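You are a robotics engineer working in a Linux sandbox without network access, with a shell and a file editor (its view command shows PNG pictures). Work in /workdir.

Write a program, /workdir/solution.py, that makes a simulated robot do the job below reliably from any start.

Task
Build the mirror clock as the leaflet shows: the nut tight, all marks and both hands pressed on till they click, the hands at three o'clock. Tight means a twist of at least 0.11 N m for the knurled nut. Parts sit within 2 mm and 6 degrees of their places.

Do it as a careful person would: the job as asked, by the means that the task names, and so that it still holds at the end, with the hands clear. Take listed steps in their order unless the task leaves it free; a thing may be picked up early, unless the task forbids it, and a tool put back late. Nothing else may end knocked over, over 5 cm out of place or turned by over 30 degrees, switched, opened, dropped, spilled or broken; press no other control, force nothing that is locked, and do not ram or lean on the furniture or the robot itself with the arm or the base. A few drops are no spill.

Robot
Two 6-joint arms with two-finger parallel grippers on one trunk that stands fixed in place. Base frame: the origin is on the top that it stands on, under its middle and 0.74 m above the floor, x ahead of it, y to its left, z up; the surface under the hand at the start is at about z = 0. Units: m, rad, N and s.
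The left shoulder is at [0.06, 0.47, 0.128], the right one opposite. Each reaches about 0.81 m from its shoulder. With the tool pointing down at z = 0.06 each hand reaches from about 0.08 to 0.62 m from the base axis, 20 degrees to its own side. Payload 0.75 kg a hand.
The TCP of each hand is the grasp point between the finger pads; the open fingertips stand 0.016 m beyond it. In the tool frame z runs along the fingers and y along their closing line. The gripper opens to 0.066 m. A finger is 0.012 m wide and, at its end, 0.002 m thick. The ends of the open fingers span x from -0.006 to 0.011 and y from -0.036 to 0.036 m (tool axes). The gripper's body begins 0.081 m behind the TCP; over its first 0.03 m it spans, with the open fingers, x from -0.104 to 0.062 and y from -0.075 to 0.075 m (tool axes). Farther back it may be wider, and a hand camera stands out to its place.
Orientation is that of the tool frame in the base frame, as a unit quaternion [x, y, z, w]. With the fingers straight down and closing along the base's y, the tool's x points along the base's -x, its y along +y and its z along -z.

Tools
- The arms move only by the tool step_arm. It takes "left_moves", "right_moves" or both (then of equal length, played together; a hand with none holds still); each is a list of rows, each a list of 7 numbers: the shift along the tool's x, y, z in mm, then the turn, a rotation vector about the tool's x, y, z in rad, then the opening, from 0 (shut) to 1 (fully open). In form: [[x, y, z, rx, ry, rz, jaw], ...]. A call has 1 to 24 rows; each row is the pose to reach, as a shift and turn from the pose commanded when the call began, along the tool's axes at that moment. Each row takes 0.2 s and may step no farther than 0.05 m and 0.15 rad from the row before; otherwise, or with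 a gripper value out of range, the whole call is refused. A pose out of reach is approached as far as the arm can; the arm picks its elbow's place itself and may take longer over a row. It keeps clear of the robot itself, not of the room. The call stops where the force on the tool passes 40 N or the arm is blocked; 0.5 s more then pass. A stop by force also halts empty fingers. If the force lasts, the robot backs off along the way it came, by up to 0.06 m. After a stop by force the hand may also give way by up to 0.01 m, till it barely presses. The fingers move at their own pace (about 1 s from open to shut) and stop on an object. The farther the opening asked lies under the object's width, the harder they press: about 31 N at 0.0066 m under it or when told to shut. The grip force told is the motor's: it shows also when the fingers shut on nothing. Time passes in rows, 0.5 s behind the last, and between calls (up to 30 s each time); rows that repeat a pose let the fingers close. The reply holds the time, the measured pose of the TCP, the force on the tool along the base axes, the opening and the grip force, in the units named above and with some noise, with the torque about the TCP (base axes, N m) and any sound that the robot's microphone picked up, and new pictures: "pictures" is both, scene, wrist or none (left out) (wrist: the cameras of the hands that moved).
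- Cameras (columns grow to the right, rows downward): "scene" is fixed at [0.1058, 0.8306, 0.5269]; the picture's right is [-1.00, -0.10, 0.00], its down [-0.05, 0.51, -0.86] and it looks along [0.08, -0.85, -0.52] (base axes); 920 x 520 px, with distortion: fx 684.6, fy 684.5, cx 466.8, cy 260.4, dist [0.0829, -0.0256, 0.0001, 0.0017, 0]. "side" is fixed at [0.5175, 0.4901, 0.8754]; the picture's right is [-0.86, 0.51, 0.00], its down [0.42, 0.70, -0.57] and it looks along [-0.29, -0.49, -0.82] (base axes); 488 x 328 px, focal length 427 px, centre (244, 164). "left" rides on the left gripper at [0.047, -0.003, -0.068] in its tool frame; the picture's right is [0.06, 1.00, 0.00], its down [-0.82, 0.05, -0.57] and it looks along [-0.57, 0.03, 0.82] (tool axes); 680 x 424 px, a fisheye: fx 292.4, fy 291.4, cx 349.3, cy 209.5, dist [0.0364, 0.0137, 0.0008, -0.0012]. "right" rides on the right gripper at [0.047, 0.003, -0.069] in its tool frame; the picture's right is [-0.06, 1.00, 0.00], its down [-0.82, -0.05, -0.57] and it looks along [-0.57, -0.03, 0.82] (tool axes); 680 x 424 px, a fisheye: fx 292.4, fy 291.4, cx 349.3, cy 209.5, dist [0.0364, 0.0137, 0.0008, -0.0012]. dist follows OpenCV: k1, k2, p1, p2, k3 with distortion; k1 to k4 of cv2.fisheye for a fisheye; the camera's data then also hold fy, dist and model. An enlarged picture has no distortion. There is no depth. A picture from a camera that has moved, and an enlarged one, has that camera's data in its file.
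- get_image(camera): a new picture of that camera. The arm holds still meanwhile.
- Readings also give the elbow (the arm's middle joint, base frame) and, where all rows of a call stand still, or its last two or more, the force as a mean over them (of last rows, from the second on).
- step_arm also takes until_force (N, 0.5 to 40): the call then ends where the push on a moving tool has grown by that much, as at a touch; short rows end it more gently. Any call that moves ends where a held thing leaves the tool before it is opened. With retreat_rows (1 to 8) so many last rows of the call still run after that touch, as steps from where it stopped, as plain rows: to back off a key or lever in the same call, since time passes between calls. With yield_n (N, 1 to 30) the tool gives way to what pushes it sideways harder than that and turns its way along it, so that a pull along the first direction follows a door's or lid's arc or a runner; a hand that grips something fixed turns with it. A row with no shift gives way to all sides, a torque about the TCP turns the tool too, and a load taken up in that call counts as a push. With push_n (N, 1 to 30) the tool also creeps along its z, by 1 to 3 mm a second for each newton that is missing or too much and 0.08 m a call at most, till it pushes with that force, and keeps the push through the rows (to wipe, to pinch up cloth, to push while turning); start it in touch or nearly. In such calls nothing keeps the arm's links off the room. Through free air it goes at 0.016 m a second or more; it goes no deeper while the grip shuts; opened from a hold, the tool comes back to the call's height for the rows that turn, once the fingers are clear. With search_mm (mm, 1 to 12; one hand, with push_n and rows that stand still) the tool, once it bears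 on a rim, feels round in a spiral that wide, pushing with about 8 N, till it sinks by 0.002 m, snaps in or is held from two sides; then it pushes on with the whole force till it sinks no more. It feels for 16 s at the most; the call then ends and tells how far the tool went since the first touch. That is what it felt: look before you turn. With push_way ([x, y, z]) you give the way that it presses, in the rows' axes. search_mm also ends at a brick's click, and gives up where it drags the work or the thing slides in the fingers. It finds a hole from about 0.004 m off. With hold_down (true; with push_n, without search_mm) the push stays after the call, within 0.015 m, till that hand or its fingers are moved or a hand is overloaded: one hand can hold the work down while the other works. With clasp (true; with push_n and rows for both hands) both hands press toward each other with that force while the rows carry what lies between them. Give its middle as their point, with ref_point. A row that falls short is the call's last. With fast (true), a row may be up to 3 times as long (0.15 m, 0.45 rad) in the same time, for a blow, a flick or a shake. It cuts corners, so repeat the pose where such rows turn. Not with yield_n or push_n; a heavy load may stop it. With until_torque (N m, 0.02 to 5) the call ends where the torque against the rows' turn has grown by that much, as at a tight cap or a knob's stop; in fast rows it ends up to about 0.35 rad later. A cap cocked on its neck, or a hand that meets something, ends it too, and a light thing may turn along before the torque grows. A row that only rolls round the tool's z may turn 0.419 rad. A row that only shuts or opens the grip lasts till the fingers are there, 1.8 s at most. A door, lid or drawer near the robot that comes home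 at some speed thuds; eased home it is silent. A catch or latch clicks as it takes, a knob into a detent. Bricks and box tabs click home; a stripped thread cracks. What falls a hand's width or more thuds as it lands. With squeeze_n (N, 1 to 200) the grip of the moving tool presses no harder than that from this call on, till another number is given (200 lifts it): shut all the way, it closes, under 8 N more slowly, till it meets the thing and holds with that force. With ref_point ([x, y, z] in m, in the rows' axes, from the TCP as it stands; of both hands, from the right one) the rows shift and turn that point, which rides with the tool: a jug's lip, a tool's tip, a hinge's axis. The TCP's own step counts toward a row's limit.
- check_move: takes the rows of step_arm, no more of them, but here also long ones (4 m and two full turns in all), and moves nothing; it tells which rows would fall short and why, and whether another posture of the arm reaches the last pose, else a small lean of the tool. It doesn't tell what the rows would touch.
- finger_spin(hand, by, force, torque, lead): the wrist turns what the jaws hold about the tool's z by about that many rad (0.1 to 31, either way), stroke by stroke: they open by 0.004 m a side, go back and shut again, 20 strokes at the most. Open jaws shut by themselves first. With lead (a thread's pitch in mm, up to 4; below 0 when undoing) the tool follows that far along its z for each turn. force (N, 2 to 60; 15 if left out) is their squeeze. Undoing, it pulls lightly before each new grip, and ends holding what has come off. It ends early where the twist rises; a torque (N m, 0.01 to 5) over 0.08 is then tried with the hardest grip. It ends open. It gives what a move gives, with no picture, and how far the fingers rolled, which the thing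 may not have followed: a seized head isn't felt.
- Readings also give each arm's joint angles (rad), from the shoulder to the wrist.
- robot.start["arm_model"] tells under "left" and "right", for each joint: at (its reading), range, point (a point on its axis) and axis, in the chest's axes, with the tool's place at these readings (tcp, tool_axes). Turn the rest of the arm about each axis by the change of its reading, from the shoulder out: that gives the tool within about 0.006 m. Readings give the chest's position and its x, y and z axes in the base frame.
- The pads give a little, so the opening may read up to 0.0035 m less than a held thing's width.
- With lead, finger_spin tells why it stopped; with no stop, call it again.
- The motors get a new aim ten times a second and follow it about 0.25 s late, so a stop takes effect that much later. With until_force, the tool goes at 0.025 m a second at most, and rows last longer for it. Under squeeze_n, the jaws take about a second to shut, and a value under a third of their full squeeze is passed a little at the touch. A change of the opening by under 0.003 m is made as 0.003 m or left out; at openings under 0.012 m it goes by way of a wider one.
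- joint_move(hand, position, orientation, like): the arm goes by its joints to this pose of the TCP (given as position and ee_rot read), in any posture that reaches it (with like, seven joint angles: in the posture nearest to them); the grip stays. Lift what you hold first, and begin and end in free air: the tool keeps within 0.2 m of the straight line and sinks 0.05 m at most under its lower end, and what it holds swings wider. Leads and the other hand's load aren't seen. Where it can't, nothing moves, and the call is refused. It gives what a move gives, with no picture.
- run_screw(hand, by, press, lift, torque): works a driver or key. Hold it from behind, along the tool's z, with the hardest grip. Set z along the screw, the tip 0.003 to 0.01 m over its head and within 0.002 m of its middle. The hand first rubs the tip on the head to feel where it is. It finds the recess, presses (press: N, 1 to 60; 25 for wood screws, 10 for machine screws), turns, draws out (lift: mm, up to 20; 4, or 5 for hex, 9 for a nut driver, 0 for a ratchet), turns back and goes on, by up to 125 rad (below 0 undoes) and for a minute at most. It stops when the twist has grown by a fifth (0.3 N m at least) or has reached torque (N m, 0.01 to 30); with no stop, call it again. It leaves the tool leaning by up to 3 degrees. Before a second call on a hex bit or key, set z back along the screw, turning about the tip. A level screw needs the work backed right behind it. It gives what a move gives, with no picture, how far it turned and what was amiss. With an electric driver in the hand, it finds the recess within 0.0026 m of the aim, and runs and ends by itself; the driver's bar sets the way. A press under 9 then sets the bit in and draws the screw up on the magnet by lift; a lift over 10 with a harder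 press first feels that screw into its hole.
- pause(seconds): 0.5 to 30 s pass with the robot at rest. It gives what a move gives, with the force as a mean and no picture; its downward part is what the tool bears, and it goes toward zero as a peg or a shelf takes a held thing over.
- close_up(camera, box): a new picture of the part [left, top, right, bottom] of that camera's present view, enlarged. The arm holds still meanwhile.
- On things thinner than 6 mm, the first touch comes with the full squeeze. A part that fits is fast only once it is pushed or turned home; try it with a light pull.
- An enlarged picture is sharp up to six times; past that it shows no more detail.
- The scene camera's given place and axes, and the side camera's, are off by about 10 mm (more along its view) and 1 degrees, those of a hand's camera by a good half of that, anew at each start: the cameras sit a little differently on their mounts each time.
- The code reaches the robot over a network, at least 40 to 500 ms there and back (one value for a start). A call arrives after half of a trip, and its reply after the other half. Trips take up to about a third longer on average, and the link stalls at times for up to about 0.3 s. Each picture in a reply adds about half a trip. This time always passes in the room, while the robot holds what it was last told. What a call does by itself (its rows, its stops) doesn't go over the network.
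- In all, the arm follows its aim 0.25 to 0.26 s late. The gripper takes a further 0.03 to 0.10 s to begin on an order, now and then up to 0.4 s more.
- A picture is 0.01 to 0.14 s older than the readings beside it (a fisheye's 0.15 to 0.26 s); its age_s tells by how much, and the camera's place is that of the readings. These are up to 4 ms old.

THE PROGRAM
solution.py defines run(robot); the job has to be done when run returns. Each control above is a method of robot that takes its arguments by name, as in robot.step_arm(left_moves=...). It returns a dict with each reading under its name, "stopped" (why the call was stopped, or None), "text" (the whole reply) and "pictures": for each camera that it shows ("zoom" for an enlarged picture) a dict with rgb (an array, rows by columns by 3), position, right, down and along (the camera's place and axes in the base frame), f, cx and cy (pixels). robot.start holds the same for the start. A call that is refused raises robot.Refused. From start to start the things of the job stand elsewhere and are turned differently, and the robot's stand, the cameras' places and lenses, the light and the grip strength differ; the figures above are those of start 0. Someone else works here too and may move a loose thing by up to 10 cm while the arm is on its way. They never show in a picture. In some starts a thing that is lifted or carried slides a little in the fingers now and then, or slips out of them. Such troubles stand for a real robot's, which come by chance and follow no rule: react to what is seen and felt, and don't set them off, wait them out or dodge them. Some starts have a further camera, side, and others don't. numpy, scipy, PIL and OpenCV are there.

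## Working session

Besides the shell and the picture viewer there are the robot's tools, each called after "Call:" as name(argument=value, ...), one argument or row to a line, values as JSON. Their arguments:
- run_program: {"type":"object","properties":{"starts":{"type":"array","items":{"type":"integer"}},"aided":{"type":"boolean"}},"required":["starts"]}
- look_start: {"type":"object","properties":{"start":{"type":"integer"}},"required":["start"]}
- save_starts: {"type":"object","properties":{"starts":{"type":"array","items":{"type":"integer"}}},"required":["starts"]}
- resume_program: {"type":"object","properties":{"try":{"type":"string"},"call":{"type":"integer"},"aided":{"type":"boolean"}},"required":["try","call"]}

Start 0 reads:
time_s: 0.0
left_position: [0.3123, 0.1659, 0.2773]
left_ee_rot: [0.002, 1.0, 0.008, -0.006]
left_ft_force: [0.6, -0.5, 0.7]
left_torque: [0.04, 0.03, -0.06]
left_width: 0.066
left_gripper_force: 0.1
left_joint angles: [0.878, 0.157, 0.0, 1.206, 0.0, 1.799, 0.873]
left_elbow: [0.1271, 0.389, 0.4151]
right_position: [0.3195, -0.1493, 0.2323]
right_ee_rot: [-0.003, 1.0, -0.009, -0.007]
right_ft_force: [0.8, 0.0, 1.0]
right_torque: [0.0, -0.02, 0.01]
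right_width: 0.066
right_gripper_force: 0.1
right_joint angles: [0.89, 0.199, 0.0, 1.3, 0.002, 1.665, 0.883]
right_elbow: [0.1338, -0.3782, 0.4099]
chest position: [0.0001, 0.0, 0.128]
chest axes: [[1.0, 0.0004, 0.0], [-0.0004, 1.0, 0.0], [0.0, 0.0, 1.0]]
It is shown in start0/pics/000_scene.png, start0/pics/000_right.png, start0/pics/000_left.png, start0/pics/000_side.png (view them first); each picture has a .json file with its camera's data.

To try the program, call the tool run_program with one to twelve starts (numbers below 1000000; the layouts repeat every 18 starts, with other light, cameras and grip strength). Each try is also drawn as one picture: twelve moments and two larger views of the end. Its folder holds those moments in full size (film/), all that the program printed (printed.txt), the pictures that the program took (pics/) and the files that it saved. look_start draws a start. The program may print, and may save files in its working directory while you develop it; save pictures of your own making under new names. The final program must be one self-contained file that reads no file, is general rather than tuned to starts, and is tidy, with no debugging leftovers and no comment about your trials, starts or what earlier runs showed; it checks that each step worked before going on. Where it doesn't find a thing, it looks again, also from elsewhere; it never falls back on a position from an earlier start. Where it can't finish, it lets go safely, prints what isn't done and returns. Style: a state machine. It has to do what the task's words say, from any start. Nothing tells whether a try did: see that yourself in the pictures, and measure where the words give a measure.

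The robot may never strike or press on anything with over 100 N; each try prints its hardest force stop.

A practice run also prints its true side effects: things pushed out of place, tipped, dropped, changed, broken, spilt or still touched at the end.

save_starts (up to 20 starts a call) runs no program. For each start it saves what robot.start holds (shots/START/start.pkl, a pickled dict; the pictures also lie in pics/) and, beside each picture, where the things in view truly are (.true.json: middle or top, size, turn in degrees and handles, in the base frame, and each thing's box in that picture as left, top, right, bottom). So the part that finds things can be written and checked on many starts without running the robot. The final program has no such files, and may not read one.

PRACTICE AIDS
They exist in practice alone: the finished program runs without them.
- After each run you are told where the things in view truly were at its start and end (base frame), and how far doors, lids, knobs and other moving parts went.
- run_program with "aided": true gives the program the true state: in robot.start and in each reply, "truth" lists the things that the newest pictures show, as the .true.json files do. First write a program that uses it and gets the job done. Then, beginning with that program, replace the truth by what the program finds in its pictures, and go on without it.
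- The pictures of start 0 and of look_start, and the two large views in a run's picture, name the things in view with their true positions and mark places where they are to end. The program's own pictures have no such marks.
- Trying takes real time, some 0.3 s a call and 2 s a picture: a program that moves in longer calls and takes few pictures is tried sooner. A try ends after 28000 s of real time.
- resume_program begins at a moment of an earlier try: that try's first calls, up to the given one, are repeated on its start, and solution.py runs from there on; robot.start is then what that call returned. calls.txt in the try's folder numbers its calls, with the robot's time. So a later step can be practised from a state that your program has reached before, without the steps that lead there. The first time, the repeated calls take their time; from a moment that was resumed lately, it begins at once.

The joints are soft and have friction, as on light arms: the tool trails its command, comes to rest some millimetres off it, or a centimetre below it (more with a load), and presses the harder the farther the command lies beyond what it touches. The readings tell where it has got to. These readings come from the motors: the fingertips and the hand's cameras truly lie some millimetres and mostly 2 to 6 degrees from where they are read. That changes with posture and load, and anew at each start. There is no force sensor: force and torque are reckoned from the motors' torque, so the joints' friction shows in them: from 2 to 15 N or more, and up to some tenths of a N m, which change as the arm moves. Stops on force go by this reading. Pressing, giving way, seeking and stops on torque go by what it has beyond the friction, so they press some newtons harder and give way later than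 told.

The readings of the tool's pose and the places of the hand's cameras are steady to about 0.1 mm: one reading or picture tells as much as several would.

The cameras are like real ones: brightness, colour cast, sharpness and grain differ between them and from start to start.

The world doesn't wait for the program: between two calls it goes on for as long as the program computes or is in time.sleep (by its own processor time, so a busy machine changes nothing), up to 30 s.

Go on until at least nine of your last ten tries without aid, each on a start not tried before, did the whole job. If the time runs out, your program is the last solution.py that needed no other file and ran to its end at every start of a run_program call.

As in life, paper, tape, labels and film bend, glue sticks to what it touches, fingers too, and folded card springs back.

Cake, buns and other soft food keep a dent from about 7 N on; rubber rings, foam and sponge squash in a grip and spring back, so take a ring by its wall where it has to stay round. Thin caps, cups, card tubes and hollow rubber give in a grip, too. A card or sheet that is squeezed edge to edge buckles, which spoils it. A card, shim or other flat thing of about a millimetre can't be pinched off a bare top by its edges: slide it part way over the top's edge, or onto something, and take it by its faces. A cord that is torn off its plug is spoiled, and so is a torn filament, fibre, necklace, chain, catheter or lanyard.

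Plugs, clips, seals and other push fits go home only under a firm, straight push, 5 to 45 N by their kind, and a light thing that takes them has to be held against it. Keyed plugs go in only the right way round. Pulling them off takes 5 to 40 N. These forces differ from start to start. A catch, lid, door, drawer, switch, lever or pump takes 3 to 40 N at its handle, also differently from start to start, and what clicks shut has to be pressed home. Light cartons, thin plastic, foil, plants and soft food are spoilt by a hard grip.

```bash
cd /workdir; ls -laR . | head -50; cat start0/pics/*.json; nproc; free -g; python3 -V; python3 -c "import cv2, scipy, numpy; print(cv2.__version__, scipy.__version__, numpy.__version__)"; pip list 2>/dev/null
```

```text
.:
total 16
drwxr-xr-x  4 agent agent 4096 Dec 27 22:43 .
drwxr-xr-x 22 root  root  4096 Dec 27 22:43 ..
drwxr-xr-x  2 agent agent 4096 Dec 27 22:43 pics
drwxr-xr-x  3 agent agent 4096 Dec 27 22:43 start0

./pics:
total 8
drwxr-xr-x 2 agent agent 4096 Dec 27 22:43 .
drwxr-xr-x 4 agent agent 4096 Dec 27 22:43 ..

./start0:
total 12
drwxr-xr-x 3 agent agent 4096 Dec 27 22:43 .
drwxr-xr-x 4 agent agent 4096 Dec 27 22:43 ..
drwxr-xr-x 2 agent agent 4096 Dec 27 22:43 pics

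./start0/pics:
total 1828
drwxr-xr-x 2 agent agent   4096 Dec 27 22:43 .
drwxr-xr-x 3 agent agent   4096 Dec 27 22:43 ..
-rw-r--r-- 1 agent agent    274 Jan  1  1970 000_left.json
-rw-r--r-- 1 agent agent 416918 Jan  1  1970 000_left.png
-rw-r--r-- 1 agent agent    277 Jan  1  1970 000_right.json
-rw-r--r-- 1 agent agent 475858 Jan  1  1970 000_right.png
-rw-r--r-- 1 agent agent    276 Jan  1  1970 000_scene.json
-rw-r--r-- 1 agent agent 667414 Jan  1  1970 000_scene.png
-rw-r--r-- 1 agent agent    198 Jan  1  1970 000_side.json
-rw-r--r-- 1 agent agent 279005 Jan  1  1970 000_side.png
{"position": [0.2662, 0.1635, 0.3458], "right": [-0.0558, 0.9983, 0.0169], "down": [0.8234, 0.0364, 0.5662], "along": [0.5647, 0.0456, -0.8241], "f": 292.4, "cx": 349.3, "cy": 209.5, "fy": 291.4, "dist": [0.0364, 0.0137, 0.0008, -0.0012], "model": "fisheye", "age_s": 0.186}{"position": [0.2733, -0.1452, 0.3012], "right": [0.0516, 0.9985, -0.0166], "down": [0.8247, -0.0333, 0.5646], "along": [0.5632, -0.0428, -0.8252], "f": 292.4, "cx": 349.3, "cy": 209.5, "fy": 291.4, "dist": [0.0364, 0.0137, 0.0008, -0.0012], "model": "fisheye", "age_s": 0.211}{"position": [0.1058, 0.8306, 0.5269], "right": [-0.9954, -0.096, 0.0], "down": [-0.0496, 0.5139, -0.8564], "along": [0.0822, -0.8525, -0.5163], "f": 684.6, "cx": 466.8, "cy": 260.4, "fy": 684.5, "dist": [0.0829, -0.0256, 0.0001, 0.0017, 0], "model": "radial", "age_s": 0.112}{"position": [0.5175, 0.4901, 0.8754], "right": [-0.8587, 0.5125, 0.0], "down": [0.4203, 0.7042, -0.5723], "along": [-0.2933, -0.4914, -0.8201], "f": 426.6, "cx": 244.0, "cy": 164.0, "age_s": 0.105}2
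               total        used        free      shared  buff/cache   available
Mem:               3           0           3           0           0           3
Swap:              0           0           0
Python 3.13.15
4.12.0 1.16.1 2.3.5
```

View /workdir/start0/pics/000_scene.png

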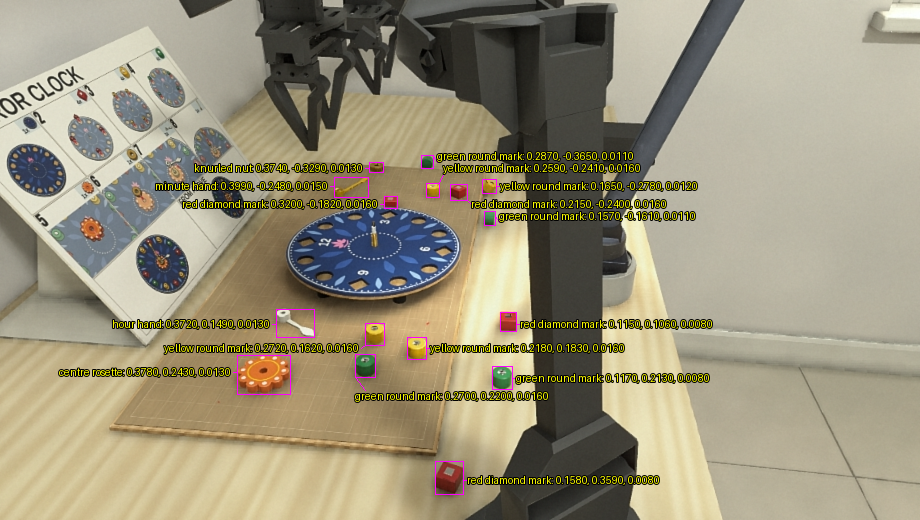

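View /workdir/start0/pics/000_right.png

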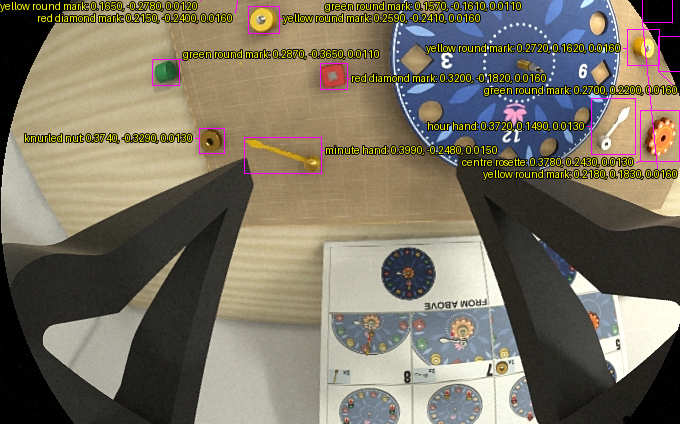

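View /workdir/start0/pics/000_left.png

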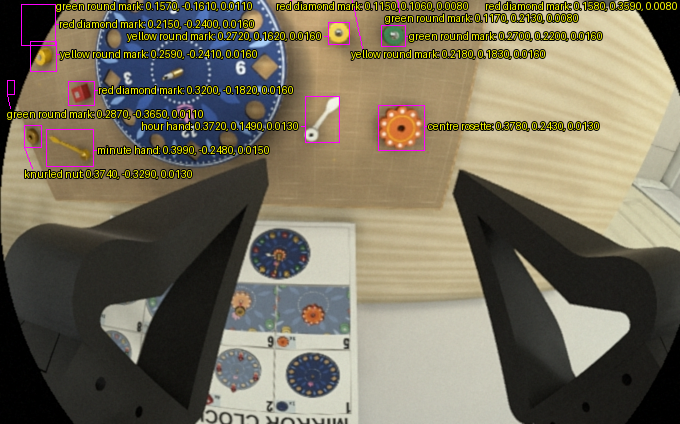

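View /workdir/start0/pics/000_side.png

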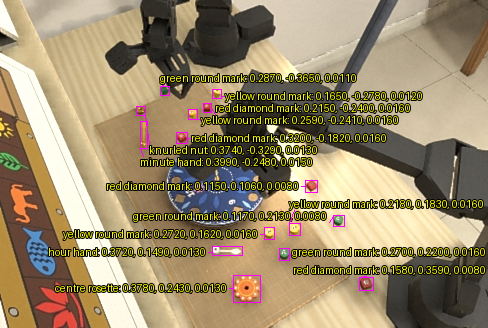

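Call:
save_starts(
  starts=[0,1,2,3,4,5,6,7,8,9,10,11,12,13,14,15,16,17],
)

```text
shots/0: start.pkl, pics/000_scene.true.json, pics/000_right.true.json, pics/000_left.true.json, pics/000_side.true.json
shots/1: start.pkl, pics/000_scene.true.json, pics/000_right.true.json, pics/000_left.true.json, pics/000_side.true.json
shots/2: start.pkl, pics/000_scene.true.json, pics/000_right.true.json, pics/000_left.true.json, pics/000_side.true.json
shots/3: start.pkl, pics/000_scene.true.json, pics/000_right.true.json, pics/000_left.true.json, pics/000_side.true.json
shots/4: start.pkl, pics/000_scene.true.json, pics/000_right.true.json, pics/000_left.true.json, pics/000_side.true.json
shots/5: start.pkl, pics/000_scene.true.json, pics/000_right.true.json, pics/000_left.true.json, pics/000_side.true.json
shots/6: start.pkl, pics/000_scene.true.json, pics/000_right.true.json, pics/000_left.true.json, pics/000_side.true.json
shots/7: start.pkl, pics/000_scene.true.json, pics/000_right.true.json, pics/000_left.true.json, pics/000_side.true.json
shots/8: start.pkl, pics/000_scene.true.json, pics/000_right.true.json, pics/000_left.true.json, pics/000_side.true.json
shots/9: start.pkl, pics/000_scene.true.json, pics/000_right.true.json, pics/000_left.true.json, pics/000_side.true.json
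shots/10: start.pkl, pics/000_scene.true.json, pics/000_right.true.json, pics/000_left.true.json, pics/000_side.true.json
shots/11: start.pkl, pics/000_scene.true.json, pics/000_right.true.json, pics/000_left.true.json, pics/000_side.true.json
shots/12: start.pkl, pics/000_scene.true.json, pics/000_right.true.json, pics/000_left.true.json, pics/000_side.true.json
shots/13: start.pkl, pics/000_scene.true.json, pics/000_right.true.json, pics/000_left.true.json, pics/000_side.true.json
shots/14: start.pkl, pics/000_scene.true.json, pics/000_right.true.json, pics/000_left.true.json, pics/000_side.true.json
shots/15: start.pkl, pics/000_scene.true.json, pics/000_right.true.json, pics/000_left.true.json, pics/000_side.true.json
shots/16: start.pkl, pics/000_scene.true.json, pics/000_right.true.json, pics/000_left.true.json, pics/000_side.true.json
shots/17: start.pkl, pics/000_scene.true.json, pics/000_right.true.json, pics/000_left.true.json, pics/000_side.true.json
```

```bash
cd /workdir; ls shots/0 shots/0/pics; cat shots/0/pics/000_scene.true.json; echo; python3 -c "
import pickle
d=pickle.load(open('shots/0/start.pkl','rb'))
for k,v in d.items():
    if k=='pictures':
        for c,p in v.items():
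            print(c,{kk:(vv.shape if hasattr(vv,'shape') and kk=='rgb' else vv) for kk,vv in p.items()})
    else: print(k,':',v)
"
```

```text
shots/0:
pics
start.pkl

shots/0/pics:
000_left.json
000_left.png
000_left.true.json
000_right.json
000_right.png
000_right.true.json
000_scene.json
000_scene.png
000_scene.true.json
000_side.json
000_side.png
000_side.true.json
{"time_s": 0.0, "things": [{"name": "centre rosette", "centre": [0.378, 0.243, 0.013], "size": [0.052, 0.055, 0.01], "yaw": -49.0, "tilt": 0, "foot_top_z": [0.008, 0.018], "box": [237, 355, 290, 394]}, {"name": "yellow round mark", "centre": [0.259, -0.241, 0.016], "size": [0.022, 0.022, 0.016], "yaw": -152.0, "tilt": 0, "foot_top_z": [0.008, 0.024], "box": [426, 183, 439, 197]}, {"name": "green round mark", "centre": [0.287, -0.365, 0.011], "size": [0.022, 0.022, 0.016], "yaw": -179.0, "tilt": 90, "foot_top_z": [-0.002, 0.024], "box": [421, 155, 433, 168]}, {"name": "red diamond mark", "centre": [0.32, -0.182, 0.016], "size": [0.028, 0.028, 0.016], "yaw": -39.0, "tilt": 0, "foot_top_z": [0.008, 0.024], "box": [384, 196, 397, 208]}, {"name": "green round mark", "centre": [0.157, -0.161, 0.011], "size": [0.022, 0.022, 0.016], "yaw": -91.0, "tilt": 90, "foot_top_z": [-0.002, 0.024], "box": [484, 211, 495, 225]}, {"name": "yellow round mark", "centre": [0.165, -0.278, 0.012], "size": [0.022, 0.022, 0.016], "yaw": -74.0, "tilt": 29, "foot_top_z": [-0.002, 0.025], "box": [482, 179, 496, 193]}, {"name": "red diamond mark", "centre": [0.215, -0.24, 0.016], "size": [0.028, 0.028, 0.016], "yaw": 12.0, "tilt": 0, "foot_top_z": [0.008, 0.024], "box": [450, 184, 467, 200]}, {"name": "yellow round mark", "centre": [0.272, 0.162, 0.016], "size": [0.022, 0.022, 0.016], "yaw": 29.0, "tilt": 0, "foot_top_z": [0.008, 0.024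], "box": [365, 323, 384, 345]}, {"name": "green round mark", "centre": [0.27, 0.22, 0.016], "size": [0.022, 0.022, 0.016], "yaw": 46.0, "tilt": 0, "foot_top_z": [0.008, 0.024], "box": [355, 354, 375, 377]}, {"name": "red diamond mark", "centre": [0.158, 0.359, 0.008], "size": [0.028, 0.028, 0.016], "yaw": -61.0, "tilt": 0, "foot_top_z": [0.0, 0.016], "box": [435, 461, 463, 494]}, {"name": "green round mark", "centre": [0.117, 0.213, 0.008], "size": [0.022, 0.022, 0.016], "yaw": 60.0, "tilt": 0, "foot_top_z": [0.0, 0.016], "box": [492, 366, 512, 389]}, {"name": "yellow round mark", "centre": [0.218, 0.183, 0.016], "size": [0.022, 0.022, 0.016], "yaw": 1.0, "tilt": 0, "foot_top_z": [0.008, 0.024], "box": [407, 337, 426, 359]}, {"name": "red diamond mark", "centre": [0.115, 0.106, 0.008], "size": [0.028, 0.028, 0.016], "yaw": -130.0, "tilt": 0, "foot_top_z": [0.0, 0.016], "box": [500, 312, 516, 331]}, {"name": "knurled nut", "centre": [0.374, -0.329, 0.013], "size": [0.025, 0.025, 0.009], "yaw": 102.0, "tilt": 0, "foot_top_z": [0.008, 0.017], "box": [369, 162, 383, 172]}, {"name": "hour hand", "centre": [0.372, 0.149, 0.013], "size": [0.064, 0.017, 0.01], "yaw": 147.0, "tilt": 0, "foot_top_z": [0.008, 0.018], "box": [276, 309, 314, 337]}, {"name": "minute hand", "centre": [0.399, -0.248, 0.015], "size": [0.017, 0.088, 0.013], "yaw": 155.0, "tilt": 0, "foot_top_z": [0.008, 0.021], "box": [334, 177, 368, 197]}]}
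stopped : None
text : time_s: 0.0
left_position: [0.3123, 0.1659, 0.2773]
left_ee_rot: [0.002, 1.0, 0.008, -0.006]
left_ft_force: [0.6, -0.5, 0.7]
left_torque: [0.04, 0.03, -0.06]
left_width: 0.066
left_gripper_force: 0.1
left_joint angles: [0.878, 0.157, 0.0, 1.206, 0.0, 1.799, 0.873]
left_elbow: [0.1271, 0.389, 0.4151]
right_position: [0.3195, -0.1493, 0.2323]
right_ee_rot: [-0.003, 1.0, -0.009, -0.007]
right_ft_force: [0.8, 0.0, 1.0]
right_torque: [0.0, -0.02, 0.01]
right_width: 0.066
right_gripper_force: 0.1
right_joint angles: [0.89, 0.199, 0.0, 1.3, 0.002, 1.665, 0.883]
right_elbow: [0.1338, -0.3782, 0.4099]
chest position: [0.0001, 0.0, 0.128]
chest axes: [[1.0, 0.0004, 0.0], [-0.0004, 1.0, 0.0], [0.0, 0.0, 1.0]]
time_s : 0.0
left_position : [0.3123, 0.1659, 0.2773]
left_ee_rot : [0.002, 1.0, 0.008, -0.006]
left_ft_force : [0.6, -0.5, 0.7]
left_torque : [0.04, 0.03, -0.06]
left_width : 0.066
left_gripper_force : 0.1
left_joint angles : [0.878, 0.157, 0.0, 1.206, 0.0, 1.799, 0.873]
left_elbow : [0.1271, 0.389, 0.4151]
right_position : [0.3195, -0.1493, 0.2323]
right_ee_rot : [-0.003, 1.0, -0.009, -0.007]
right_ft_force : [0.8, 0.0, 1.0]
right_torque : [0.0, -0.02, 0.01]
right_width : 0.066
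right_gripper_force : 0.1
right_joint angles : [0.89, 0.199, 0.0, 1.3, 0.002, 1.665, 0.883]
right_elbow : [0.1338, -0.3782, 0.4099]
chest position : [0.0001, 0.0, 0.128]
chest axes : [[1.0, 0.0004, 0.0], [-0.0004, 1.0, 0.0], [0.0, 0.0, 1.0]]
scene {'position': array([0.1058, 0.8306, 0.5269]), 'right': array([-0.9954, -0.096 ,  0.    ]), 'down': array([-0.0496,  0.5139, -0.8564]), 'along': array([ 0.0822, -0.8525, -0.5163]), 'f': 684.6, 'cx': 466.8, 'cy': 260.4, 'fy': 684.5, 'dist': array([ 0.0829, -0.0256,  0.0001,  0.0017,  0.    ]), 'model': 'radial', 'age_s': 0.112, 'rgb': (520, 920, 3)}
right {'position': array([ 0.2733, -0.1452,  0.3012]), 'right': array([ 0.0516,  0.9985, -0.0166]), 'down': array([ 0.8247, -0.0333,  0.5646]), 'along': array([ 0.5632, -0.0428, -0.8252]), 'f': 292.4, 'cx': 349.3, 'cy': 209.5, 'fy': 291.4, 'dist': array([ 0.0364,  0.0137,  0.0008, -0.0012]), 'model': 'fisheye', 'age_s': 0.211, 'rgb': (424, 680, 3)}
left {'position': array([0.2662, 0.1635, 0.3458]), 'right': array([-0.0558,  0.9983,  0.0169]), 'down': array([0.8234, 0.0364, 0.5662]), 'along': array([ 0.5647,  0.0456, -0.8241]), 'f': 292.4, 'cx': 349.3, 'cy': 209.5, 'fy': 291.4, 'dist': array([ 0.0364,  0.0137,  0.0008, -0.0012]), 'model': 'fisheye', 'age_s': 0.186, 'rgb': (424, 680, 3)}
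side {'position': array([0.5175, 0.4901, 0.8754]), 'right': array([-0.8587,  0.5125,  0.    ]), 'down': array([ 0.4203,  0.7042, -0.5723]), 'along': array([-0.2933, -0.4914, -0.8201]), 'f': 426.6, 'cx': 244.0, 'cy': 164.0, 'age_s': 0.105, 'rgb': (328, 488, 3)}
arm_model : {'left': {'at': [0.8779, 0.15743, 0.0, 1.20532, 0.0007, 1.79926, 0.87266], 'range': [[-3.05433, 3.05433], [-1.81514, 1.22173], [0.0, 0.0], [0.03491, 3.10669], [-3.05433, 3.05433], [-1.8326, 2.19911], [-3.05433, 3.05433]], 'point': [[0.06, 0.47, -0.048], [0.06, 0.47, 0.0], [0.06, 0.47, 0.0], [0.1276, 0.3886, 0.287], [0.2526, 0.238, 0.3283], [0.3151, 0.1627, 0.349], [0.3137, 0.1643, 0.2443]], 'axis': [[0.0, 0.0, -1.0], [0.7694, 0.6388, 0.0], [0.0, 0.0, 0.0], [0.7694, 0.6388, 0.0], [-0.625, 0.7528, -0.2067], [0.7695, 0.6387, -0.0006], [0.0135, -0.0153, 0.9998]], 'slides': [False, False, False, False, False, False, False], 'tcp': [0.3125, 0.1658, 0.1493], 'tool_axes': [[-0.9999, 0.0045, 0.0128], [0.0047, 0.9999, 0.0152], [-0.0127, 0.0153, -0.9998]]}, 'right': {'at': [0.89047, 0.19897, 0.0, 1.29957, 0.00105, 1.66557, 0.88261], 'range': [[-3.05433, 3.05433], [-1.81514, 1.22173], [0.0, 0.0], [0.03491, 3.10669], [-3.05433, 3.05433], [-1.8326, 2.19911], [-3.05433, 3.05433]], 'point': [[0.06, -0.47, -0.048], [0.06, -0.47, 0.0], [0.06, -0.47, 0.0], [0.134, -0.3785, 0.2823], [0.2595, -0.2235, 0.2968], [0.3222, -0.1459, 0.304], [0.3207, -0.1477, 0.1993]], 'axis': [[0.0, 0.0, 1.0], [-0.7774, 0.6291, 0.0], [0.0, 0.0, 0.0], [-0.7774, 0.6291, 0.0], [0.6274, 0.7753, 0.0722], [-0.7774, 0.629, 0.0011], [-0.0151, -0.0168, -0.9997]], 'slides': [False, False, False, False, False, False, False], 'tcp': [0.3193, -0.1493, 0.1043], 'tool_axes': [[-0.9999, -0.007, 0.0144], [-0.0073, 0.9998, -0.0167], [-0.0143, -0.0168, -0.9998]]}}
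```

```bash
cd /workdir; mkdir -p my; python3 -c "
import pickle,cv2,numpy as np
for cam in ['scene','left','right','side']:
    ims=[]
    for s in range(18):
        d=pickle.load(open(f'shots/{s}/start.pkl','rb'))
        if cam in d['pictures']:
            im=d['pictures'][cam]['rgb'][:,:,::-1].copy()
        else: im=np.zeros((328,488,3),np.uint8)
        im=cv2.resize(im,(640,int(640*im.shape[0]/im.shape[1])),interpolation=cv2.INTER_AREA)
        cv2.putText(im,str(s),(5,25),0,0.9,(0,0,255),2)
        ims.append(im)
    print(cam,set(i.shape for i in ims))
    for h in range(2):
        rows=[np.hstack(ims[h*9+r*3:h*9+r*3+3]) for r in range(3)]
        cv2.imwrite(f'my/all_{cam}_{h}.jpg',np.vstack(rows))
"
```

```text
scene {(361, 640, 3)}
left {(399, 640, 3)}
right {(399, 640, 3)}
side {(430, 640, 3)}
```

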